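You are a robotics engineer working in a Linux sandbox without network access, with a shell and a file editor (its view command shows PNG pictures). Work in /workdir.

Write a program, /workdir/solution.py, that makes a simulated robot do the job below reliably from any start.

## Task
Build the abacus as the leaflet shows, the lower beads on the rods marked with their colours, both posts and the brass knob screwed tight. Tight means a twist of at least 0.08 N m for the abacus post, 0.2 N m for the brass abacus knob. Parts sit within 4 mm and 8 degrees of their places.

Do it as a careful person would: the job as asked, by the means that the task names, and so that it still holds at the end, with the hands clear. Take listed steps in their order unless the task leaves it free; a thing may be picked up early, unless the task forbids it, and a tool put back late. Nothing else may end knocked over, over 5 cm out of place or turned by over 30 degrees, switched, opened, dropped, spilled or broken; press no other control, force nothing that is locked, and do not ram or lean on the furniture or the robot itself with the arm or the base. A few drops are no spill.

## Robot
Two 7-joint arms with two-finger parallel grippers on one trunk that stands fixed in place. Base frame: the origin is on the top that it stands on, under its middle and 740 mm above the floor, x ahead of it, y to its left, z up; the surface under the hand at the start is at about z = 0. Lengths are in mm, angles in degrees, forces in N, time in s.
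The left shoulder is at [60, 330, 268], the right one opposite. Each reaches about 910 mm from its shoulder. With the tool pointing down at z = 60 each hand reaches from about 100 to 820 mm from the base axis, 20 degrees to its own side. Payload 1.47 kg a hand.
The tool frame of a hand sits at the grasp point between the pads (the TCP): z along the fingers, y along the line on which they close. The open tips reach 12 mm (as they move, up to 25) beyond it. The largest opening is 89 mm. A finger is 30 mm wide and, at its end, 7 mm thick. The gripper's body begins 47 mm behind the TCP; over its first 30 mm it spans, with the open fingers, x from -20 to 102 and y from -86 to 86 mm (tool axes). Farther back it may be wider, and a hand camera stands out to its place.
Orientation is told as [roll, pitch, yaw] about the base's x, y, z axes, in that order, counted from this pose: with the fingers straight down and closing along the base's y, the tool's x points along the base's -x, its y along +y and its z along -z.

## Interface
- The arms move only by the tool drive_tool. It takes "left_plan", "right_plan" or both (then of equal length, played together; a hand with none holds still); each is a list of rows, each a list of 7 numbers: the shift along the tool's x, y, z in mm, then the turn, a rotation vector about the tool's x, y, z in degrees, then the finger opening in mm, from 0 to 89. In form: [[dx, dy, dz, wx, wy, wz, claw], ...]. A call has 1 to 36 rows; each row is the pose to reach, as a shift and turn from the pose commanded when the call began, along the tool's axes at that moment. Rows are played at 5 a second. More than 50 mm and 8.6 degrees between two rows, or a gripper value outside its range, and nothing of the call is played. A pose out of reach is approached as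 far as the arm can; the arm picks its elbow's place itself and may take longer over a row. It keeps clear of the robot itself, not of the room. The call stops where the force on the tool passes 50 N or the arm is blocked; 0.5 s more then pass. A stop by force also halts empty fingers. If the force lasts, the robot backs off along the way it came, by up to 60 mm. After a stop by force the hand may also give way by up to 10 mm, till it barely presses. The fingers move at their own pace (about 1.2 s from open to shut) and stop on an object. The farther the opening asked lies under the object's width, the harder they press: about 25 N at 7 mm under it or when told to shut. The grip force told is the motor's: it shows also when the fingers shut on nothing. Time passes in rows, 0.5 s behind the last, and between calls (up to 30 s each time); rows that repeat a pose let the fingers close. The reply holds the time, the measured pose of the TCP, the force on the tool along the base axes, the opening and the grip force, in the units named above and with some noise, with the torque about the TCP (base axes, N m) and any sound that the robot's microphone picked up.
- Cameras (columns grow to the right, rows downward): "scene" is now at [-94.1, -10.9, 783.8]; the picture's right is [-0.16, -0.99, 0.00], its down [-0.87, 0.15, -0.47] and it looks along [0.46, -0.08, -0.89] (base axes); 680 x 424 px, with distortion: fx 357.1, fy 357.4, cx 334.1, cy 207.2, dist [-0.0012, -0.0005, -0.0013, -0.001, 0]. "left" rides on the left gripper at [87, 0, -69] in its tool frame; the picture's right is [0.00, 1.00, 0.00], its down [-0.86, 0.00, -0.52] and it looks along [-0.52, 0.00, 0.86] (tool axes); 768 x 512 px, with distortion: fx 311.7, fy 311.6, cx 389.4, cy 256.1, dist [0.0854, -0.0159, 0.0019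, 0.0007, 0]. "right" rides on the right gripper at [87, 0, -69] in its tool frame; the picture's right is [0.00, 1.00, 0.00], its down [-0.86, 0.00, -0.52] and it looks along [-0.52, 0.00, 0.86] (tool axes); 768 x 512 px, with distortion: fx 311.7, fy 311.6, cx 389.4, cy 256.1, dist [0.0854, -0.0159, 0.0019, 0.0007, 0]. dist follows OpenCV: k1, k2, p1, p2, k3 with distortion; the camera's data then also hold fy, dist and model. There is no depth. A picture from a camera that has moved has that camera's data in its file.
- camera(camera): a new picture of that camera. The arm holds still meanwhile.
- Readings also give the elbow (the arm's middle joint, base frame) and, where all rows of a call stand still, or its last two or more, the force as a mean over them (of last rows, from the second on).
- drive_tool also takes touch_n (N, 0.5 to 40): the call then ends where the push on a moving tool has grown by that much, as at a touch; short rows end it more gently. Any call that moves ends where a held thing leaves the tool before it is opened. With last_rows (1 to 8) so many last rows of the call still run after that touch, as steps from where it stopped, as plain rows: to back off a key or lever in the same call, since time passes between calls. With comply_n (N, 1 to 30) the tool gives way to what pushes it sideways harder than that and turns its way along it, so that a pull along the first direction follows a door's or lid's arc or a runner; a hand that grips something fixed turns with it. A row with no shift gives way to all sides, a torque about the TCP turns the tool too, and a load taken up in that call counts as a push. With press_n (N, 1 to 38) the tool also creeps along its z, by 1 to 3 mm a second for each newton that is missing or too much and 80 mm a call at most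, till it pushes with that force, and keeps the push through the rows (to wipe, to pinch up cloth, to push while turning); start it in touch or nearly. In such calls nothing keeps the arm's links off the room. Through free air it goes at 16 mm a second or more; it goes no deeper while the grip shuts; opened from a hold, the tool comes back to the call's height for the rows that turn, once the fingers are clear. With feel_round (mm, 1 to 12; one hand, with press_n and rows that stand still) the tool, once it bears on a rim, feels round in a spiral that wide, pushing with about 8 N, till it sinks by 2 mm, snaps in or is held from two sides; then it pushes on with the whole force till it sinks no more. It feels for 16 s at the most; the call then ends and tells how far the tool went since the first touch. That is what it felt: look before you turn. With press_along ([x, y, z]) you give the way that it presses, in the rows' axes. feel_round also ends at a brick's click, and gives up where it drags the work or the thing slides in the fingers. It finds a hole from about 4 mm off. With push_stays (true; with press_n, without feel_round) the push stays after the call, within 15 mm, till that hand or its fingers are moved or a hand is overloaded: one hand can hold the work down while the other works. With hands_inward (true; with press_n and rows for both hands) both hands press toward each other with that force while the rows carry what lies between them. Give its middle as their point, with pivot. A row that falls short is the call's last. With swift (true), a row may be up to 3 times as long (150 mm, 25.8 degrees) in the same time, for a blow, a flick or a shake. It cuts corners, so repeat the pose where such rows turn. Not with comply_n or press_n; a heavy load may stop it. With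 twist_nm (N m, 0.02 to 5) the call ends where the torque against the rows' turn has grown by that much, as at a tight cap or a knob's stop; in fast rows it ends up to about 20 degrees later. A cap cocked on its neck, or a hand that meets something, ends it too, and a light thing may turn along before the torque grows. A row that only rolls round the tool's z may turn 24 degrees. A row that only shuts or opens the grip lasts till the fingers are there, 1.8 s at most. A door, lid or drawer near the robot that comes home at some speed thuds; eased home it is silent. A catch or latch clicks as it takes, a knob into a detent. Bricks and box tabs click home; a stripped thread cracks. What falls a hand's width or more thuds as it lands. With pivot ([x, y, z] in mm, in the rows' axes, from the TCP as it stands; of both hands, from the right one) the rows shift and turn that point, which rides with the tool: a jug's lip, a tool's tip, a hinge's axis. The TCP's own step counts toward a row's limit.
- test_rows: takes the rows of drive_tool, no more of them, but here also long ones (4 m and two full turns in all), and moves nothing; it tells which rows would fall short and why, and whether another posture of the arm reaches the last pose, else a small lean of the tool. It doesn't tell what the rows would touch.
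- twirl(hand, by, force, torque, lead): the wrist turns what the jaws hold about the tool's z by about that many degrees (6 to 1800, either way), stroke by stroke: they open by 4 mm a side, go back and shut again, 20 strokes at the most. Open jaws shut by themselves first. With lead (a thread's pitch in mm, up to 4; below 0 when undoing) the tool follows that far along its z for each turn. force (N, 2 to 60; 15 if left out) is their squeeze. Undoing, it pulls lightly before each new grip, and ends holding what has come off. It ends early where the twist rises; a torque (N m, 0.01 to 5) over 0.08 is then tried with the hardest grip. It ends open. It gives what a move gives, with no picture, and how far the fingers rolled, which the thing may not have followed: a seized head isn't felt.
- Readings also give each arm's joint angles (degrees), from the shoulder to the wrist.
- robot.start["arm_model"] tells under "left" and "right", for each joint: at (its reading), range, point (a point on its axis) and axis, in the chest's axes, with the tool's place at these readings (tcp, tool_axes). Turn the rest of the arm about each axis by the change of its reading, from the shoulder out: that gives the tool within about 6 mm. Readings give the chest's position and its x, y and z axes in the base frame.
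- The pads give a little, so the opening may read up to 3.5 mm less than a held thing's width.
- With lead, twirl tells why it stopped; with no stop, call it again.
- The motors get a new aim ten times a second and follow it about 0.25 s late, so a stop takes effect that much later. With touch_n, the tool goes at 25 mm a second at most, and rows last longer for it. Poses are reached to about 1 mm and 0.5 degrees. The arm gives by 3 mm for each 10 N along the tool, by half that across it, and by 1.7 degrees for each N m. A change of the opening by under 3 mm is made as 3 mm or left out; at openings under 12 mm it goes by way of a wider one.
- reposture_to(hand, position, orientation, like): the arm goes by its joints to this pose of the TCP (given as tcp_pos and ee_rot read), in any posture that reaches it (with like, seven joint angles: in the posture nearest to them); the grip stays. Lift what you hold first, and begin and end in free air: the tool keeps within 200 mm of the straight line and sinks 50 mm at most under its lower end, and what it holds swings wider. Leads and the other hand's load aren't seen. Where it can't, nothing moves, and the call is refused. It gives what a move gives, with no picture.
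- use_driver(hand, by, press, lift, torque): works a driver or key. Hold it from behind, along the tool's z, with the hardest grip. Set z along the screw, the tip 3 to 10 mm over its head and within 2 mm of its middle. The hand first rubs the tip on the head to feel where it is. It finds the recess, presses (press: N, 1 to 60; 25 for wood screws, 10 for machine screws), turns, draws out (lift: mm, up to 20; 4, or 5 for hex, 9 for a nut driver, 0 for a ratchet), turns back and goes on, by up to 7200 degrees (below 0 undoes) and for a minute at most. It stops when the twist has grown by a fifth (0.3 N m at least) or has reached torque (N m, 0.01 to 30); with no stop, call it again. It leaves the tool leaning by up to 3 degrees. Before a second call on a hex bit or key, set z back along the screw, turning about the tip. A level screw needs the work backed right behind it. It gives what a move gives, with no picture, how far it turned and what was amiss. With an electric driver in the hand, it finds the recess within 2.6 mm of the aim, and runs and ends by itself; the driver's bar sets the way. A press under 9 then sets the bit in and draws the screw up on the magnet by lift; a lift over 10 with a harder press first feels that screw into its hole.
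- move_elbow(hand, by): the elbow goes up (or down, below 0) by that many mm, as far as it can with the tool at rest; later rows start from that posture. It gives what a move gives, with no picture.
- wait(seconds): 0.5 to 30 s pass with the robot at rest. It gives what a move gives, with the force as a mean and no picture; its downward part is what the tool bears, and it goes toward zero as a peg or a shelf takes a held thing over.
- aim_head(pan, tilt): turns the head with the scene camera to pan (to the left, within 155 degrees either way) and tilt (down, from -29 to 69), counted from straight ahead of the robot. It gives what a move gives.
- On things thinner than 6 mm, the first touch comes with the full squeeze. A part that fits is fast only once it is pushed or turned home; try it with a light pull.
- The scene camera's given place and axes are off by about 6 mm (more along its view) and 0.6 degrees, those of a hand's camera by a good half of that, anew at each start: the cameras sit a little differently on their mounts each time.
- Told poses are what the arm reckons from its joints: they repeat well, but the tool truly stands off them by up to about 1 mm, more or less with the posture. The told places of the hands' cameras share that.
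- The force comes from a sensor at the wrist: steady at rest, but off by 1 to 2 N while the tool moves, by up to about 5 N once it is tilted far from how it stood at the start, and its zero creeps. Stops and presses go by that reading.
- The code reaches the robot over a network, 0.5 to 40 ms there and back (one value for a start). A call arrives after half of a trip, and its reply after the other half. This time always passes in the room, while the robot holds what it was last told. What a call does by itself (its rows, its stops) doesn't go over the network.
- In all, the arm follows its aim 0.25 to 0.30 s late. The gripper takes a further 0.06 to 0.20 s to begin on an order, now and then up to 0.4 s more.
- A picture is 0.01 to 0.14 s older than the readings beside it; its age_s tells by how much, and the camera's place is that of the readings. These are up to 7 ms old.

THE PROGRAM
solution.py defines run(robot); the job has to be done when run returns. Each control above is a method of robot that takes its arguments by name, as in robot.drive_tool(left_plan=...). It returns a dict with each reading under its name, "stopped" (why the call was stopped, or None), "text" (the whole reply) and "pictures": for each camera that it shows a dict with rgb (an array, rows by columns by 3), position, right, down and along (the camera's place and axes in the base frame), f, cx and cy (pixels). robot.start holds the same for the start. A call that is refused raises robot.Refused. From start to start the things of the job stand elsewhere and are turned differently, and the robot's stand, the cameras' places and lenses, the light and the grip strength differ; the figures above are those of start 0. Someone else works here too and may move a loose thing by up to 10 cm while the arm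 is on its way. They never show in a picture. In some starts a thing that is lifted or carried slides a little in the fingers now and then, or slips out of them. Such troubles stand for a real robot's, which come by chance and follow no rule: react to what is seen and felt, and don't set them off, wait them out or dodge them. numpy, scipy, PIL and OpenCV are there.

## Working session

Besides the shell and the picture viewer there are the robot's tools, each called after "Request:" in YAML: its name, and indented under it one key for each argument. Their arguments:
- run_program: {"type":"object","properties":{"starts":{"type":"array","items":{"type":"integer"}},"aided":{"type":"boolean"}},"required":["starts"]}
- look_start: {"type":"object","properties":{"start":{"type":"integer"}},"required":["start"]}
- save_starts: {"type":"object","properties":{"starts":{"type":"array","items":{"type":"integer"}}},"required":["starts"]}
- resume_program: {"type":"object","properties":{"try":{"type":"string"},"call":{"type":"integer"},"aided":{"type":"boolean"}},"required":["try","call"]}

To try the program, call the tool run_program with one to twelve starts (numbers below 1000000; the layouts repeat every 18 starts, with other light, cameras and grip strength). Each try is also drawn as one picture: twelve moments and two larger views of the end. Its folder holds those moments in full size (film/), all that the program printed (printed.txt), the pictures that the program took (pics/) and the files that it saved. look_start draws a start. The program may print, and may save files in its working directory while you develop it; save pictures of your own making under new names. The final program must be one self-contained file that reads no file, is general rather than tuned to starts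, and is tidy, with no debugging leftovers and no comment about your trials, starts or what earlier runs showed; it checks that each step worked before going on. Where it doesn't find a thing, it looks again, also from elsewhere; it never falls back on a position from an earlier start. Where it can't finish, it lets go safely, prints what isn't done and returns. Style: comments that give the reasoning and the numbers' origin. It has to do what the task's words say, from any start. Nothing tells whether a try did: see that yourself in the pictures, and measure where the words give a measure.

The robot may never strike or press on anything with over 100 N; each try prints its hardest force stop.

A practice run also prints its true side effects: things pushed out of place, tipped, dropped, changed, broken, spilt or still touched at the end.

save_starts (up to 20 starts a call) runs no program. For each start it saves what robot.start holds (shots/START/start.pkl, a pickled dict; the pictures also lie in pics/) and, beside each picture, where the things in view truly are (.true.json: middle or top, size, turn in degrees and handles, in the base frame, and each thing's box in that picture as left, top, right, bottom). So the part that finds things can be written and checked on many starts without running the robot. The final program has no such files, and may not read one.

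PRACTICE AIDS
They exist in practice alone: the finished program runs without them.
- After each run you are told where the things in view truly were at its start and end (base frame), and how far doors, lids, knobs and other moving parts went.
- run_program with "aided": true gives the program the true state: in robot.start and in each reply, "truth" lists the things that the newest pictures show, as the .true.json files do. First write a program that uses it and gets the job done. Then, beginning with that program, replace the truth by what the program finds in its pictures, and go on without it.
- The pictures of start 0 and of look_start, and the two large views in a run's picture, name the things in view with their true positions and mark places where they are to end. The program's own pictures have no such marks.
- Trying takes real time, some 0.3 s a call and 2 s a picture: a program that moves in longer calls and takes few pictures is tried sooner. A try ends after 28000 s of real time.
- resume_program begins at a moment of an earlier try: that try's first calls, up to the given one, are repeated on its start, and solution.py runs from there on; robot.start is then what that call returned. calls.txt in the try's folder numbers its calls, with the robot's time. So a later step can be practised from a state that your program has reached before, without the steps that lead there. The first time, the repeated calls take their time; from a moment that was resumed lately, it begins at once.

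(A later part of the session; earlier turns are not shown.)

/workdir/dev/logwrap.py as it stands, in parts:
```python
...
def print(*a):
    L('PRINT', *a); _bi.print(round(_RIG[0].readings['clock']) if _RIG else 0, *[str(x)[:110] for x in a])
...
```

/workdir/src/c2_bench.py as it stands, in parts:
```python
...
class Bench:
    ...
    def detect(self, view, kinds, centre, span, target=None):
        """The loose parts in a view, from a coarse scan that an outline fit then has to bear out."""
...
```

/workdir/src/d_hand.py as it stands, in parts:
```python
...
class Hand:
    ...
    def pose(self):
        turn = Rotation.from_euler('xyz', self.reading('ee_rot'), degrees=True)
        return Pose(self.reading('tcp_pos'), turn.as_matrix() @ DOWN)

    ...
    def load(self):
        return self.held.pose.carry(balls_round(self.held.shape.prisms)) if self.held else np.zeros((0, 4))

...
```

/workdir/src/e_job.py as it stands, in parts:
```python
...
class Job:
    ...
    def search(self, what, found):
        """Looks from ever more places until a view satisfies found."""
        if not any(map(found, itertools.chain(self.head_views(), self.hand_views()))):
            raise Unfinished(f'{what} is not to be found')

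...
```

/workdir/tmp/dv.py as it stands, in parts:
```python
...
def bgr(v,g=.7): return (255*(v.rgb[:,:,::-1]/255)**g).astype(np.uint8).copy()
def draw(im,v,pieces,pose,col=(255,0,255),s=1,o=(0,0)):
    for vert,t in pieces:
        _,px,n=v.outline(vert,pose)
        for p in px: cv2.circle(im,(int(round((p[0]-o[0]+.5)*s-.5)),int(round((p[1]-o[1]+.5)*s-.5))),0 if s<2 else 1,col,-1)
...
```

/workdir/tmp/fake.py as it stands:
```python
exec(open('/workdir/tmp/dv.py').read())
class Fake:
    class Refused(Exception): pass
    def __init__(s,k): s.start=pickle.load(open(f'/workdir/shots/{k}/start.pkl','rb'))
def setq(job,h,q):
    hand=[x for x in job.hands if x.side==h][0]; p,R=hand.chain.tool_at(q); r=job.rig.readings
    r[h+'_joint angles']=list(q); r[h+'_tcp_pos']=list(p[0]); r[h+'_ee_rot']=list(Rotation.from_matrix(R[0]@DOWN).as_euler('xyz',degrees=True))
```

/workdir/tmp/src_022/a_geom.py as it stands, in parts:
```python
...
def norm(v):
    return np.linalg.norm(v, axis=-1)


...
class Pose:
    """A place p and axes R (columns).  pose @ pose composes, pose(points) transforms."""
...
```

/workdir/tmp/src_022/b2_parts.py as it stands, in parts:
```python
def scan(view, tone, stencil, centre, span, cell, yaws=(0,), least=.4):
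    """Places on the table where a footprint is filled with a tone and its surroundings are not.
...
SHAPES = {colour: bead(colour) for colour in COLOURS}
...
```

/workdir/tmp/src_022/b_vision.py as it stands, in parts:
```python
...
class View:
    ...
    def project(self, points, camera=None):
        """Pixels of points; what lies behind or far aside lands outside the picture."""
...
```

```bash
cd /workdir; python tmp/sum.py 024 | cut -c1-900; grep -vE "fit_base|aim_he|observe" runs/024_start35/log.txt | awk '$1>1040 && $1<1146' | cut -c1-190 | head -70
```

```text
024_start30 done 20 t= 1177.1: [+0.14 r1276]; [+0.14 r1276]; 493 held 0.5,-2.2,0.0; 511 OFFLIKE; [+0.27 r2011]; 1172  The abacus is built.
024_start31 done 20 t= 1323.7: [+0.14 r1276]; 229 held -0.4,2.7,-0.1; 231 held -0.4,2.9,-0.1; [+0.14 r1276]; 357 held 0.5,-3.2,-0.2; 395 OFFLIKE; 759 held 0.1,2.8,0.1; 791 held -0.6,-2.6,-0.1; [+0.27 r2018]; 1320  The abacus is built.
024_start32 done 20 t= 1142.1: [+0.14 r1275]; [+0.14 r1321]; [+0.29 r2018]; 1137  The abacus is built.
024_start33 done 20 t= 1154.5: [+0.14 r1275]; [+0.14 r1275]; 735 REF  it found no way there; nothing moved; [+0.29 r2007]; 1151  The abacus is built.
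024_start34 done 9 t=  664.0: [+0.14 r1283]; [+0.14 r1277]; 659  Stopped: a yellow part within reach is not to be found. Not mounted: 
024_start35 done 18 t= 1259.1: [+0.14 r1275]; 214 REF  it found no way there; nothing moved; 243  stopped in row 8 (right hand): the held thing left the tool; the commanded pose is now the measured; 243  ! stopped in row 8 (right hand): the held thing left the tool; the co; 305 held -17.2,-0.2,-50.0; 308 held -17.3,-0.1,-50.1; [+0.14 r1382]; 624 held 1.6,-0.7,0.8; 939  stopped (left hand): the held thing left the tool; the commanded pose is now the measured one  ; 939  ! stopped (left hand): the held thing left the tool; the commanded po; 945  Trying another grip: the left arm stays short of its aim; 1140 NOTSEATED; 1140  ! the rail part is not on its seat; 1234 OFFLIKE; 1249 OFFLIKE; 1253 OFFLIKE; 1254  Stopped: a rail part within reach is not to be found. Not mounted: ra
024_start36 done 20 t= 1162.9: [+0.14 r1276]; [+0.14 r1277]; [+0.27 r2007]; 1159  The abacus is built.
024_start37 done 20 t= 1074.7: [+0.14 r1276]; [+0.14 r1276]; [+0.29 r2011]; 1071  The abacus is built.
024_start38 done 20 t= 1292.1: [+0.14 r1276]; [+0.14 r1275]; 511  ! the fingers missed the yellow part; 722 OFFLIKE; 722  ! stopped (right hand): the held thing left the tool; the commanded p; 730  Trying another grip: the right arm stays short of its aim; [+0.29 r2011]; 1287  The abacus is built.
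024_start39 done 20 t= 1120.0: [+0.14 r1276]; [+0.14 r1276]; 737  stopped in row 6 (right hand): the held thing left the tool; the commanded pose is now the measured; 737  ! stopped in row 6 (right hand): the held thing left the tool; the co; 758 held 0.0,2.0,-0.2; 902 held -0.7,4.1,-0.3; 940 held 0.2,-1.1,-0.1 BASE MOVED; [+0.29 r2007]; 1114  The abacus is built.
024_start40 done 20 t= 1218.2: [+0.14 r1276]; [+0.14 r1322]; 410 held -0.1,2.8,-0.2; [+0.29 r2011]; 1214  The abacus is built.
024_start44 done 20 t= 1247.6: [+0.14 r1275]; [+0.14 r1275]; 601  ! the fingers missed the yellow part; [+0.27 r2018]; 1243  The abacus is built.
 1042.0   drive_  l [298.3, -304.7, 236.4] [-0.1, -0.2, 37.8] g30.0 F[-0.4, 1.4, -0.8] q[68, 50, 4, 43, -4, 88, -72]    
 1045.6   repost  l [291.3, 138.2, 268.7] [-0.1, -0.2, 96.1] g30.0 F[-0.2, 1.2, -0.6] q[32, -35, 6, 142, 4, 74, -48]    
 1046.6   PIC 111 left measure
 1046.6 find_base: True [420.2 152.4   0. ][  0.    0.  -83.9] (0.0s)
 1046.6 measure: True held [ 0.2 -0.2 26.8][-0.   0.4 -0. ] (0.5s)
 1048.3   drive_  l [420.3, 152.6, 258.9] [-0.1, -0.1, 96.2] g30.0 F[-0.5, 1.4, -0.5] q[27, -14, 0, 127, 0, 68, -57]    
 1049.1   drive_  l [420.2, 152.8, 242.8] [-0.1, -0.1, 96.1] g30.0 F[-0.1, 1.4, -0.7] q[27, -14, 0, 129, 0, 65, -57]    
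 1050.2   drive_* l [419.8, 152.8, 237.4] [-0.1, -0.1, 96.1] g30.0 F[-0.2, 1.4, -0.4] q[27, -13, 0, 129, 0, 64, -57]    
 1053.6   drive_* l [420.8, 152.5, 210.1] [0.0, -0.2, 96.1] g30.0 F[-0.4, 1.4, 0.8] q[27, -12, 0, 132, 0, 59, -57]  STOP stopped in row 14 (left hand): the force on the tool changed by as mu
 1054.3   drive_  l [420.3, 152.4, 212.6] [-0.1, -0.1, 96.3] g30.0 F[1.3, 1.6, -0.7] q[27, -12, 0, 132, 0, 60, -57]    
 1055.1   drive_  l [419.7, 152.0, 242.8] [-0.1, -0.1, 96.1] g30.0 F[-0.5, 1.1, -0.1] q[27, -14, 0, 129, 0, 65, -57]    
 1055.8   drive_  l [419.8, 151.6, 243.0] [0.1, -0.8, 96.1] g30.0 F[-0.5, 1.3, -0.8] q[27, -13, 0, 128, -1, 66, -57]    
 1057.0   drive_* l [419.8, 151.7, 236.7] [0.2, -0.8, 96.1] g30.0 F[-0.2, 1.1, -0.5] q[27, -13, 0, 129, -1, 64, -57]    
 1059.0   drive_* l [420.5, 151.3, 224.0] [0.1, -0.8, 96.1] g30.0 F[-0.2, 1.3, 0.7] q[27, -12, 0, 130, -1, 62, -57]  STOP stopped in row 8 (left hand): the force on the tool changed by as mu
 1059.8   drive_  l [420.3, 151.1, 225.7] [0.1, -0.8, 96.2] g30.0 F[0.9, 2.7, -1.7] q[27, -12, 0, 130, -1, 63, -57]    
 1060.5   drive_  l [420.2, 151.0, 244.0] [0.1, -0.8, 96.1] g30.0 F[-0.4, 1.6, -0.5] q[27, -13, 0, 128, -1, 66, -57]    
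 1061.2   drive_  l [419.8, 152.6, 242.6] [-0.1, -0.1, 96.1] g30.0 F[-0.5, 1.1, -0.5] q[27, -14, 0, 129, 0, 65, -58]    
 1062.4   drive_* l [420.2, 153.5, 236.5] [-0.1, -0.1, 96.1] g30.0 F[-0.4, 1.1, -0.4] q[26, -13, 0, 130, 0, 64, -58]    
 1065.8   drive_* l [420.6, 153.5, 209.9] [-0.1, -0.1, 96.2] g30.0 F[-0.1, 1.3, 1.2] q[26, -12, 0, 133, 0, 59, -58]  STOP stopped in row 14 (left hand): the force on the tool changed by as m
 1066.5   drive_  l [420.7, 153.3, 211.7] [-0.1, -0.1, 96.2] g30.0 F[0.0, 1.1, -1.0] q[26, -12, 0, 132, 0, 60, -58]    
 1067.3   drive_  l [419.7, 153.1, 243.5] [-0.1, -0.1, 96.1] g30.0 F[-0.3, 1.4, -0.6] q[26, -14, 0, 129, 0, 65, -58]    
 1068.0   drive_  l [420.4, 151.8, 243.6] [-0.1, -0.1, 96.1] g30.0 F[-0.4, 1.2, -0.6] q[26, -13, 0, 128, 0, 65, -58]    
 1069.2   drive_* l [420.5, 151.8, 236.6] [-0.1, -0.1, 96.1] g30.0 F[-0.4, 1.0, -0.3] q[26, -13, 0, 129, 0, 64, -58]    
 1072.5   drive_* l [420.8, 151.7, 210.0] [-0.1, -0.1, 96.1] g30.0 F[-0.6, 1.6, 1.0] q[26, -12, 0, 132, 0, 59, -58]  STOP stopped in row 14 (left hand): the force on the tool changed by as m
 1073.3   drive_  l [420.5, 152.0, 212.4] [-0.1, -0.1, 96.1] g30.0 F[-0.3, 1.5, -0.4] q[26, -12, 0, 132, 0, 60, -58]    
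 1074.0   drive_  l [420.3, 151.8, 243.1] [0.1, -0.2, 96.1] g30.0 F[-0.4, 1.1, 0.1] q[26, -13, 0, 128, 0, 65, -58]    
 1074.8   drive_  l [419.4, 152.1, 242.9] [-0.1, -0.7, 96.2] g30.0 F[-0.3, 1.2, -0.3] q[26, -13, 0, 128, 0, 65, -57]    
 1075.9   drive_* l [419.3, 151.9, 236.6] [0.0, -0.7, 96.1] g30.0 F[-0.5, 0.9, -0.4] q[26, -13, 0, 129, -1, 64, -57]    
 1078.1   drive_* l [420.4, 151.9, 224.0] [-0.1, -0.7, 96.1] g30.0 F[0.6, 1.0, 1.2] q[26, -12, 0, 131, -1, 62, -57]  STOP stopped in row 8 (left hand): the force on the tool changed by as mu
 1078.9   drive_  l [419.3, 151.8, 225.8] [-0.1, -0.7, 96.1] g30.0 F[1.7, 0.9, -1.1] q[26, -13, 0, 131, -1, 62, -57]    
 1079.6   drive_  l [419.1, 151.9, 243.1] [-0.1, -0.6, 96.1] g30.0 F[-0.4, 1.2, -0.5] q[26, -13, 0, 128, 0, 65, -57]    
 1080.4   drive_  l [420.3, 153.0, 243.1] [0.1, -0.2, 96.1] g30.0 F[-0.4, 1.8, -0.6] q[26, -13, 0, 128, 0, 65, -58]    
 1081.5   drive_* l [420.0, 153.1, 236.5] [0.2, -0.2, 96.1] g30.0 F[-0.4, 1.1, -0.6] q[26, -13, 0, 129, 0, 64, -58]    
 1084.9   drive_* l [421.0, 152.3, 209.7] [0.1, -0.2, 96.1] g30.0 F[-0.2, 1.2, 0.5] q[26, -11, 0, 132, 0, 59, -58]  STOP stopped in row 14 (left hand): the force on the tool changed by as mu
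 1085.7   drive_  l [420.7, 152.9, 211.9] [0.1, -0.2, 96.1] g30.0 F[0.4, 1.5, -0.9] q[26, -12, 0, 132, 0, 60, -58]    
 1086.4   drive_  l [420.3, 152.7, 243.5] [0.2, -0.2, 96.1] g30.0 F[-0.5, 1.0, -0.6] q[26, -13, 0, 128, 0, 65, -58]    
 1087.2   drive_  l [419.5, 152.9, 243.4] [0.2, -0.2, 96.1] g30.0 F[-0.4, 1.3, -0.7] q[26, -14, 0, 128, 0, 65, -58]    
 1088.3   drive_* l [419.1, 152.9, 237.0] [0.2, -0.2, 96.1] g30.0 F[-0.2, 1.0, -0.7] q[26, -13, 0, 129, 0, 64, -58]    
 1090.5   drive_* l [419.9, 152.6, 223.9] [0.1, -0.2, 96.1] g30.0 F[0.9, 1.2, 1.0] q[26, -12, 0, 131, 0, 62, -58]  STOP stopped in row 8 (left hand): the force on the tool changed by as much
 1091.3   drive_  l [419.4, 153.2, 225.2] [0.1, -0.2, 96.1] g30.0 F[1.8, 1.5, -1.3] q[26, -13, 0, 131, 0, 62, -58]    
 1092.0   drive_  l [418.8, 152.5, 243.7] [0.1, -0.2, 96.1] g30.0 F[-0.4, 1.1, -0.3] q[26, -14, 0, 128, 0, 65, -58]    
 1092.8   drive_  l [420.0, 150.6, 243.3] [-0.1, -0.6, 96.1] g30.0 F[-0.3, 1.3, -0.5] q[26, -13, 1, 128, 0, 65, -57]    
 1094.0   drive_* l [419.9, 150.8, 236.6] [0.0, -0.7, 96.1] g30.0 F[-0.4, 1.1, -0.6] q[26, -13, 1, 129, 0, 64, -57]    
 1095.2   drive_* l [420.3, 151.2, 235.0] [-0.1, -0.7, 96.1] g30.0 F[-0.2, 1.6, -0.4] q[26, -13, 1, 129, 0, 64, -57]  STOP stopped in row 4 (left hand): the force on the tool changed by as m
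 1095.9   drive_  l [419.8, 150.0, 237.8] [-0.1, -0.6, 96.0] g30.0 F[-0.1, 0.8, -0.5] q[26, -13, 1, 129, 0, 64, -57]    
 1096.7   drive_  l [419.9, 150.1, 242.9] [-0.1, -0.6, 96.1] g30.0 F[-0.3, 1.3, -0.9] q[26, -13, 1, 128, 0, 65, -57]    
 1097.4   drive_  l [419.8, 153.6, 242.5] [-0.1, -0.6, 96.1] g30.0 F[-0.3, 1.2, -0.6] q[26, -13, 1, 129, 0, 65, -57]    
 1098.6   drive_* l [419.8, 153.5, 236.3] [0.0, -0.7, 96.1] g30.0 F[-0.2, 1.2, -0.4] q[26, -13, 1, 129, 0, 64, -57]    
 1100.8   drive_* l [420.2, 153.1, 223.3] [-0.1, -0.6, 96.1] g30.0 F[0.5, 0.5, -0.7] q[26, -12, 1, 131, 0, 62, -57]  STOP stopped in row 8 (left hand): the force on the tool changed by as mu
 1101.5   drive_  l [419.8, 153.2, 226.5] [-0.2, -0.6, 96.1] g30.0 F[1.0, 0.7, -0.3] q[26, -13, 1, 131, 0, 62, -57]    
 1102.2   drive_  l [419.7, 153.3, 242.5] [-0.1, -0.6, 96.1] g30.0 F[-0.6, 1.2, -0.5] q[26, -13, 1, 129, 0, 65, -57]    
 1103.0   drive_  l [420.6, 151.5, 243.4] [0.1, -0.2, 96.1] g30.0 F[-0.2, 1.1, -0.4] q[26, -13, 1, 128, 0, 65, -58]    
 1104.2   drive_* l [420.7, 151.3, 237.2] [0.2, -0.2, 96.1] g30.0 F[-0.4, 1.1, -0.4] q[26, -13, 1, 129, 0, 64, -58]    
 1106.3   drive_* l [421.1, 151.6, 223.8] [0.2, -0.2, 96.1] g30.0 F[-0.5, 1.4, 0.7] q[26, -12, 1, 130, 0, 62, -58]  STOP stopped in row 8 (left hand): the force on the tool changed by as muc
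 1107.1   drive_  l [421.2, 151.7, 227.0] [0.1, -0.2, 96.1] g30.0 F[-0.2, 1.2, -0.5] q[26, -12, 1, 130, 0, 62, -58]    
 1108.0   drive_  l [421.3, 151.8, 242.9] [0.1, -0.2, 96.1] g30.0 F[-0.5, 1.1, -0.4] q[26, -13, 1, 128, 0, 65, -58]    
 1108.8   drive_  l [419.8, 150.9, 242.5] [0.1, -0.2, 96.1] g30.0 F[-0.2, 1.2, -0.5] q[26, -13, 1, 128, 0, 65, -58]    
 1109.9   drive_* l [419.1, 151.2, 236.5] [0.2, -0.2, 96.1] g30.0 F[-0.1, 1.3, -0.7] q[26, -13, 1, 129, 0, 64, -58]    
 1110.9   drive_* l [419.6, 151.4, 235.8] [0.1, -0.2, 96.1] g30.0 F[0.8, 1.2, 0.0] q[26, -13, 1, 129, 0, 64, -58]  STOP stopped in row 3 (left hand): the force on the tool changed by as much
 1111.7   drive_  l [419.1, 151.2, 237.8] [0.2, -0.2, 96.1] g30.0 F[-0.4, 1.0, -0.5] q[26, -13, 1, 129, 0, 64, -58]    
 1112.4   drive_  l [419.1, 151.3, 243.5] [0.1, -0.2, 96.1] g30.0 F[-0.4, 1.4, -0.7] q[26, -14, 1, 128, 0, 65, -58]    
 1113.2   drive_  l [421.2, 153.7, 242.5] [-0.1, -0.6, 96.1] g30.0 F[-0.6, 1.1, -0.7] q[25, -13, 1, 128, 0, 65, -58]    
 1114.3   drive_* l [420.5, 154.0, 236.8] [-0.1, -0.6, 96.1] g30.0 F[-0.4, 1.3, -0.7] q[25, -13, 1, 129, 0, 64, -58]    
 1116.4   drive_* l [420.7, 153.3, 224.1] [-0.1, -0.6, 96.1] g30.0 F[-0.8, 1.1, 0.4] q[25, -12, 1, 131, 0, 62, -57]  STOP stopped in row 8 (left hand): the force on the tool changed by as mu
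 1117.1   drive_  l [420.1, 153.2, 226.2] [-0.1, -0.6, 96.1] g30.0 F[-0.5, 1.0, -0.6] q[25, -13, 1, 130, 0, 62, -57]    
 1117.9   drive_  l [420.5, 153.1, 243.7] [-0.1, -0.6, 96.1] g30.0 F[-0.2, 1.2, -0.5] q[25, -13, 1, 128, 0, 65, -57]    
 1118.6   drive_  l [419.2, 153.9, 242.6] [-0.1, -0.6, 96.1] g30.0 F[-0.4, 1.2, -0.7] q[25, -14, 1, 129, 0, 65, -57]    
 1119.8   drive_* l [419.0, 153.6, 236.4] [-0.1, -0.6, 96.1] g30.0 F[-0.4, 1.0, -0.5] q[25, -13, 1, 130, 0, 64, -57]    
 1122.0   drive_* l [420.1, 153.5, 223.7] [-0.3, -0.4, 96.1] g30.0 F[-0.1, 0.9, 1.0] q[25, -13, 1, 131, 0, 62, -57]  STOP stopped in row 8 (left hand): the force on the tool changed by as mu
 1122.7   drive_  l [419.0, 153.3, 224.6] [-0.3, -0.4, 96.1] g30.0 F[1.5, -0.1, -1.9] q[25, -13, 1, 131, 0, 62, -57]    
```

```bash
cd /workdir; grep -E "survey|find_room|best_grip|PIC|DONE" runs/024_start34/log.txt | awk '$1<80 || ($1>490 && $1<580)' | cut -c1-420 | head -50; cat tmp/t20.py
```

```text
    9.1   PIC 1 scene head_views
   11.6   PIC 2 scene head_views
   11.6 find_room: True [351.9  28.9   0. ][ 0.   0.  -1.3] [579.   81.3   0. ][0.  0.  0.8] (0.2s)
   19.0   PIC 3 left calibrate
   22.6   PIC 4 left calibrate
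   26.2   PIC 5 left calibrate
   29.8   PIC 6 left calibrate
   41.0   PIC 7 right calibrate
   44.6   PIC 8 right calibrate
   48.2   PIC 9 right calibrate
   51.8   PIC 10 right calibrate
   51.8 survey: [('red', 155, 55, 6.1), ('green', 312, 62, 7.7), ('blue', 257, 6, 5.3), ('blue', 238, 195, 4.0), ('green', 316, 9, 7.6), ('green', 529, 301, 4.2), ('red', 355, 406, 3.5), ('yellow', 372, 214, 5.4), ('blue', 454, 169, 5.6), ('blue', 527, 51, 7.2), ('green', 228, 320, 2.6), ('knob', 115, -222, 2.3), ('rail', 412, -312, 5.1), ('knob', 570, -313, 1.1), ('red', 238, -281, 4.1), ('yellow', 541, -155, 4.9), 
   51.8 best_grip: post [ 522.5 -283.1    9. ][0. 0. 0.] ev 2.8 right cost 2 len 240.0 [ 522.5 -283.1  168. ][ 0.  0. 30.] (0.1s)
   65.3   PIC 11 right pick
   65.3 best_grip: post [ 520.4 -269.8    9. ][0. 0. 0.] ev 3.3 right cost 1 len 240.0 [ 520.4 -269.8  168. ][ 0.  0. 45.] (0.1s)
   67.3   PIC 12 right sight
   71.7   PIC 13 right sight
  491.5   PIC 42 right pick
  491.5 best_grip: yellow [309.  -58.9   0. ][0. 0. 0.] ev 10.8 right cost 4 len 240.0 [309.  -58.9  26.5][  0.   0. 135.] (0.3s)
  495.1   PIC 43 right pick
  495.1 best_grip: yellow [309.8 -58.5   0. ][0. 0. 0.] ev 11.7 right cost 1 len 240.0 [309.8 -58.5  26.5][  0.   0. 120.] (0.3s)
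  504.6   PIC 44 right measure
  514.0   PIC 45 right is_seated
  514.0 mount: DONE yellow [ 0.  0. 52.] real 845 (1.7s)
  514.0 best_grip: yellow [ 542.1 -154.9    0. ][0. 0. 0.] ev 6.6 right cost 4 len 240.0 [ 542.1 -154.9   26.5][ 0.  0. 60.] (0.1s)
  518.6   PIC 46 right pick
  518.6 best_grip: yellow [ 542.  -154.7    0. ][0. 0. 0.] ev 7.5 right cost 3 len 240.0 [ 542.  -154.7   26.5][ 0.  0. 60.] (0.1s)
  522.2   PIC 47 right pick
  522.2 best_grip: yellow [ 541.7 -155.2    0. ][0. 0. 0.] ev 8.4 right cost 1 len 240.0 [ 541.7 -155.2   26.5][ 0.  0. 60.] (0.1s)
  532.8   PIC 48 right measure
  542.2   PIC 49 right is_seated
  542.2 mount: DONE yellow [ 0.  0. 72.] real 891 (1.3s)
  542.2 best_grip: None (0.0s)
  549.8   PIC 50 scene head_views
  549.8 best_grip: None (0.0s)
  552.8   PIC 51 scene head_views
  552.8 best_grip: None (0.0s)
  560.5   PIC 52 left hand_views
  560.5 best_grip: None (0.0s)
  565.1   PIC 53 left hand_views
  565.1 best_grip: None (0.0s)
  569.7   PIC 54 left hand_views
  569.7 best_grip: None (0.0s)
  577.5   PIC 55 right hand_views
  577.5 best_grip: None (0.0s)
exec(open('tmp/dv.py').read())
ims=[]
for a in sys.argv[1:]:
    run,n=a.split(':'); n=int(n); r,k=run.split('/')
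    v=load(f'runs/{r}_start{k}/p{n:03d}.pkl'); d=v.d; im=bgr(v)
    try: nx=pickle.load(open(f'runs/{r}_start{k}/p{n+1:03d}.pkl','rb'))
    except: nx=d
    if d['held']:
        h=nx['held'] or d['held']
        draw(im,v,SHAPES[h[0]].lines,v.tool@Pose(*h[1]),(0,255,0))
    if nx['base']: draw(im,v,PLATE_PIECES+ROD_PIECES,Pose(*nx['base']))
    for k,p,e,ev in nx['loose']: draw(im,v,SHAPES[k].lines,Pose(*p),(255,255,0))
    cv2.putText(im,f"{a} {d['by']}",(5,20),0,.7,(255,255,255),2); ims.append(im)
sheet(ims,'tmp/o.png')
```

```bash
cd /workdir; grep -vE "fit_base|aim_he|observe" runs/024_start35/log.txt | awk '($1>1122 && $1<1146) || ($1>1015 && $1<1042)' | cut -c1-150 | head -40; python tmp/t20.py 024/35:111 024/35:112 024/34:50 024/34:56
```

```text
 1016.0   drive_  l [425.6, 108.0, 266.6] [0.0, 0.0, 96.6] g34.1 F[-0.4, 1.4, -0.4] q[46, -10, -14, 121, -2, 69, -50]    
 1017.0   PIC 107 left measure
 1017.0 find_base: True [420.6 152.6   0. ][  0.    0.  -83.8] (0.0s)
 1017.0 measure: True held [ 0.2 -0.1 26.6][ 0.  0. -0.] (0.4s)
 1018.1   drive_  l [425.0, 109.0, 243.1] [-0.1, 0.0, 96.4] g34.1 F[-0.3, 1.4, 0.1] q[45, -9, -14, 124, -2, 65, -50]    
 1019.1   drive_* l [425.0, 108.8, 236.9] [-0.1, 0.0, 96.4] g34.1 F[-0.3, 1.6, 0.1] q[45, -9, -14, 125, -2, 64, -50]    
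 1023.0   drive_* l [425.5, 109.2, 170.5] [-0.1, 0.0, 96.4] g34.1 F[-0.2, 1.3, 0.0] q[45, -4, -13, 131, -1, 52, -52]    
 1023.0 insert: red at [ 43.9   0.4 143.9][  -0.1    0.  -179.8] (0.0s)
 1024.2   drive_  l [425.3, 108.3, 170.5] [-0.1, 0.0, 95.9] g45.1 F[-0.1, 1.4, 0.0] q[45, -4, -13, 131, -1, 52, -52]    
 1025.5   drive_  l [425.0, 109.0, 267.1] [-0.2, 0.1, 95.9] g45.1 F[-0.1, 1.5, 0.2] q[44, -10, -12, 121, -2, 69, -51]    
 1026.5   PIC 108 left is_seated
 1026.5 find_base: True [420.5 152.6   0. ][  0.    0.  -83.7] (0.0s)
 1026.5     seatfit 0.76
 1026.5     seatfit 0.40
 1026.5     seatfit 0.33
 1026.5 is_seated: True (0.1s)
 1026.5 mount: DONE red [ 44.   0. 142.] real 1958 (5.4s)
 1026.5 best_grip: rail [ 298.1 -304.5    0. ][ 0.   0.  38.1] ev 2.4 left cost 22 len 210.0 [ 298.1 -304.5   26.5][ 0.   0.  38.1] (0.1s)
 1027.5   drive_  l [425.1, 109.2, 266.7] [-0.1, 0.0, 95.9] g45.1 F[-0.1, 1.4, 0.1] q[44, -10, -12, 121, -2, 69, -51]    
 1030.0   repost  l [298.1, -304.8, 236.3] [0.1, 0.1, 38.2] g45.1 F[-0.6, 1.5, 0.2] q[67, 50, 5, 42, -4, 88, -71]    
 1031.0   PIC 109 left pick
 1031.0 best_grip: rail [ 297.  -304.1    0. ][ 0.   0.  37.9] ev 3.3 left cost 20 len 210.0 [ 297.  -304.1   26.5][ 0.   0.  37.9] (0.1s)
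 1032.1   drive_  l [298.5, -304.6, 236.5] [0.1, 0.1, 38.3] g45.1 F[-0.6, 1.5, 0.1] q[67, 50, 5, 42, -4, 88, -71]    
 1033.4   drive_  l [297.6, -304.6, 87.1] [-0.1, -0.2, 37.8] g45.1 F[-0.3, 1.3, 0.6] q[68, 50, 2, 65, -2, 64, -72]    
 1034.4   PIC 110 left pick
 1034.4 best_grip: rail [ 297.8 -304.9    0. ][ 0.  0. 38.] ev 4.2 left cost 17 len 210.0 [ 297.8 -304.9   26.5][ 0.  0. 38.] (0.1s)
 1034.4   test_rows every row is in reach
 1037.9   drive_* l [297.8, -304.5, 25.9] [-0.1, -0.2, 37.8] g45.1 F[-0.1, 1.1, 0.0] q[68, 55, 2, 67, -2, 58, -72]    
 1039.3   drive_  l [297.9, -304.5, 25.9] [-0.1, -0.2, 37.8] g30.0 F[0.0, 1.2, 0.1] q[68, 55, 2, 67, -2, 58, -72]    
 1122.7   drive_  l [419.0, 153.3, 224.6] [-0.3, -0.4, 96.1] g30.0 F[1.5, -0.1, -1.9] q[25, -13, 1, 131, 0, 62, -57]    
 1123.5   drive_  l [419.0, 153.2, 245.2] [-0.3, -0.5, 96.1] g30.0 F[-0.3, 1.3, -0.3] q[25, -14, 1, 129, 0, 65, -57]    
 1124.2   drive_  l [420.8, 154.5, 243.4] [0.4, -0.2, 96.1] g30.0 F[-0.2, 1.3, -0.6] q[25, -13, 1, 128, 0, 65, -58]    
 1125.4   drive_* l [420.8, 155.0, 236.8] [0.4, -0.3, 96.1] g30.0 F[-0.3, 1.2, -0.3] q[25, -13, 1, 129, 0, 64, -58]    
 1126.4   drive_* l [420.6, 154.9, 236.0] [0.4, -0.2, 96.1] g30.0 F[-0.8, 1.6, 0.7] q[25, -13, 1, 129, 0, 64, -58]  STOP stopped in row 3 (left hand):
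 1127.1   drive_  l [420.6, 155.0, 238.5] [0.4, -0.2, 96.1] g30.0 F[-0.4, 1.2, -0.7] q[25, -13, 1, 129, 0, 65, -58]    
 1127.9   drive_  l [420.5, 155.0, 242.6] [0.3, -0.2, 96.1] g30.0 F[-0.1, 1.4, -0.8] q[25, -13, 1, 128, 0, 65, -58]    
 1128.7   drive_  l [419.1, 154.2, 243.0] [-0.3, -0.5, 96.1] g30.0 F[-0.2, 1.4, -0.6] q[25, -14, 1, 129, 0, 65, -58]    
 1129.8   drive_* l [418.8, 154.1, 237.0] [-0.3, -0.5, 96.1] g30.0 F[-0.4, 1.4, -0.5] q[25, -14, 1, 130, 0, 64, -58]    
 1132.0   drive_* l [419.7, 153.5, 223.9] [-0.5, -0.1, 96.1] g30.0 F[2.2, -0.1, 0.0] q[25, -13, 1, 132, 0, 61, -58]  STOP stopped in row 8 (left hand)
 1132.7   drive_  l [418.9, 153.6, 224.3] [0.0, -0.3, 95.9] g30.0 F[2.2, -2.1, -2.9] q[25, -13, 1, 131, 0, 62, -58]    
```

View /workdir/tmp/o.png

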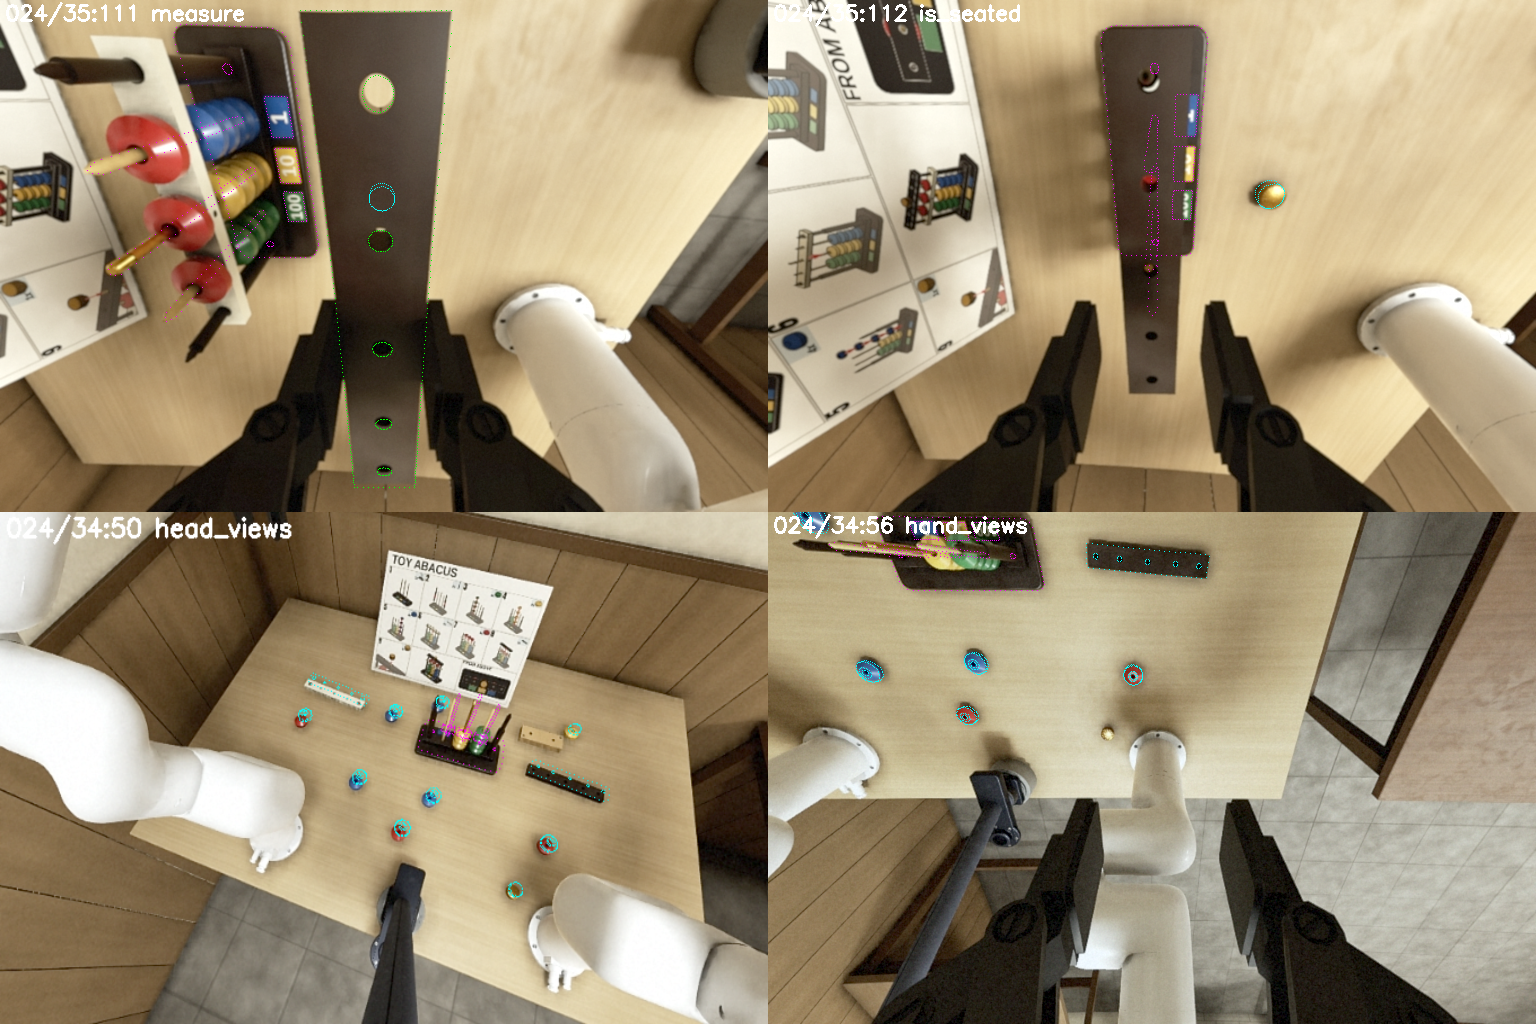

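```bash
cd /workdir; cat > tmp/ins.py <<'E'
# stop heights (underside) of all insert tries
import sys,re,glob
for run in sorted(glob.glob(f'/workdir/runs/{sys.argv[1]}*'),key=lambda x:int(x.split('start')[1])):
    L=open(run+'/log.txt').read().split('\n'); out=[]; st=None
    for l in L:
        if 'measure:' in l: st=[]; hz=float(re.findall(r'-?\d+\.\d*',l.split('held')[1])[2])
        elif st is not None and 'drive_*' in l and 'STOP' in l:
            st.append(round(eval(re.search(r'\[.*?\]',l)[0])[2]-hz,1))
        elif 'insert:' in l:
            k=l.split()[2]
            if k in('rail','beam') or len(st)>(k in('post','knob')) or k in ('post','knob'): out.append(f"{k} {' '.join(map(str,st))}")
            st=None
    print(run.split('/')[-1],'|'.join(out))
E
python tmp/ins.py 024; python tmp/ins.py 020; grep -E "^ *[0-9.]+ (observe|best_grip)" runs/024_start34/log.txt | head -3; python - <<'E'
import pickle,glob,numpy as np
for f in sorted(glob.glob('/workdir/runs/024_start34/p*.pkl'))[9:]:
    d=pickle.load(open(f,'rb'))
    s=[(k,round(float(er),1),round(float(e),1)) for k,p,er,e in d['loose'] if np.linalg.norm(p[0][:2]-[566,-318])<25]
    if s!=globals().get('last'): print(f[-7:-4],d['by'],s,end='; ')
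    last=s
E
```

```text
024_start30 post 24.9|post 25.2|beam 194.4 194.6 206.4 194.3 193.7 206.4 206.4|rail 205.4 180.1|knob 200.1
024_start31 post 24.9|post 24.6|beam |rail 193.9 193.7 179.8|knob 204.8 206.4 200.2
024_start32 post 24.7|post 24.8|beam 194.0|rail 193.9 193.7 205.8 193.5 179.7|knob 203.8 205.2 199.7
024_start33 post 24.8|post 24.9|beam |rail 194.0 179.7|knob 205.2 205.8 204.7 200.1
024_start34 post 25.2|post 24.6
024_start35 post 25.7|post 94.6|beam |rail 183.3 197.2 183.1 183.2 197.2 182.9 197.1 208.2 196.5 197.0 209.0 197.3 196.9 209.2 197.1
024_start36 post 25.3|post 25.8|beam |rail 179.9|knob 199.8
024_start37 post 24.8|post 24.5|beam |rail 179.8|knob 200.0
024_start38 post 25.1|post 24.6|beam 194.3 178.1|rail 180.4|knob 204.8 205.3 199.1
024_start39 post 24.9|post 24.7|beam |rail 180.1|knob 201.2
024_start40 post 24.5|post 24.6|beam |rail 205.3 205.4 180.0|knob 204.4 205.5 199.6
024_start44 post 25.5|post 25.1|beam |rail 179.8|knob 204.8 205.9 199.8
020_start7 post 25.3|post 24.5|beam |rail 179.8|knob 200.3
020_start8 post 25.2|post 24.9|beam 194.3 194.3 206.3|rail 179.6|knob 204.2 204.6 199.9
020_start12 post 24.6|post 25.8|beam 204.9 178.3 206.3 172.9|rail 193.9 180.0|knob 205.3 200.5
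020_start16 post 25.0|post 25.0|beam 194.0 206.0 205.4|rail 179.9|knob 204.5 205.9 199.6
020_start19 post |post 25.2|beam |rail 180.1|knob 200.2
020_start21 post 25.8
020_start22 post 25.0|post 24.7|beam |rail 180.0|knob 204.1 205.5 200.0
020_start23 post 24.8|post 24.3
020_start24 post 24.7|post 24.5|beam 178.8|rail 194.1 194.4 180.5|knob 200.4
020_start27 post 25.0|post 24.8|beam |rail 193.5 179.5|knob 199.8
020_start28 post 30.9 31.5 24.8|post 26.0|beam 194.8|rail 180.1|knob 204.7 206.2 200.4
020_start29 post |post 24.7|beam |rail 180.2|knob 200.4
   51.8 observe: 13 shown of 13 (0.7s)
   51.8 observe: 8 shown of 21 (0.6s)
   51.8 observe: 12 shown of 20 (0.9s)
010 calibrate []; 011 pick [('knob', 3.0, 1.1)]; 012 sight [('yellow', 1.6, 2.0)]; 017 sight [('knob', 1.4, 2.4)]; 052 hand_views [('knob', 1.4, 3.1)]; 055 hand_views [('knob', 1.4, 3.8)]; 056 hand_views [('knob', 1.4, 4.5)]; 058 hand_views [('knob', 1.4, 5.2)]; 061 hand_views [('knob', 1.4, 5.7)]; 062 hand_views [('knob', 1.4, 6.6)]; 063 hand_views [('knob', 1.4, 7.5)]; 064 hand_views [('knob', 1.4, 8.3)]; 065 hand_views [('knob', 1.4, 8.9)]; 067 hand_views [('knob', 1.4, 9.5)]; 068 hand_views [('knob', 1.4, 10.1)]; 069 hand_views [('knob', 1.4, 10.7)]; 
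```

```bash
cd /workdir; cat > tmp/t56.py <<'E'
exec(open('/workdir/tmp/fake.py').read())
run=sys.argv[1]; c=np.array(eval(sys.argv[2]),float); ims=[]
for n in map(int,sys.argv[3:]):
    r,k=run.split('/'); v=load(f'runs/{r}_start{k}/p{int(n):03d}.pkl'); d=v.d
    job=Job(Fake(int(k)%18)); B=job.bench; P=lambda x:None if x is None else Pose(*x)
    B.table=(P(d['table'][0]),d['table'][1]); B.base=P(d['base']); B.leaflet=P(d['leaflet']); B.stand=P(d['stand']); B.built=[(k,P(p)) for k,p in d['built']]
    u=v.project(np.array([[*c,10]]))[0].astype(int)
    if not(0<u[0]<v.rgb.shape[1] and 0<u[1]<v.rgb.shape[0]): continue
    im=bgr(v); raw=im.copy(); o=[]
    for kind,col in (('yellow',(0,255,0)),('knob',(0,0,255))):
        F=[x for x in B.detect(v,[kind],c,(60,60)) if norm(x.pose.p[:2]-c)<30]
        sc=scan(v,'yellow',SHAPES[kind].stencil,c,(30,30),3,(0,),.1)
        o.append((kind,[round(s,2) for s,_ in sc[:1]],[(round(float(x.evidence),2),round(float(x.error),1)) for x in F]))
        for x in F: draw(im,v,x.shape.lines,x.pose,col)
    print(n,d['by'],o)
    pad=lambda i:cv2.copyMakeBorder(i,40,40,40,40,0)[u[1]:u[1]+80,u[0]:u[0]+80]
    ims.append(np.vstack([cv2.resize(pad(i),None,fx=2.5,fy=2.5,interpolation=cv2.INTER_CUBIC) for i in (raw,im)]))
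cv2.imwrite('tmp/o.png',np.hstack(ims[:8]))
E
python tmp/t56.py 024/34 566,-318 2 8 11 16 50 51 55 57 58
```

```text
2 head_views [('yellow', [0.9], [(0.78, 16.8)]), ('knob', [0.68], [(0.52, 16.8)])]
8 calibrate [('yellow', [0.37], []), ('knob', [0.53], [])]
11 pick [('yellow', [0.94], [(0.86, 1.6)]), ('knob', [0.9], [])]
50 head_views [('yellow', [0.92], []), ('knob', [0.71], [])]
51 head_views [('yellow', [0.91], [(0.77, 16.8)]), ('knob', [0.69], [(0.53, 16.8)])]
55 hand_views [('yellow', [0.92], [(0.69, 2.9)]), ('knob', [0.86], [(0.53, 2.9)])]
57 hand_views [('yellow', [0.92], [(0.69, 2.9)]), ('knob', [0.85], [(0.47, 2.9)])]
```

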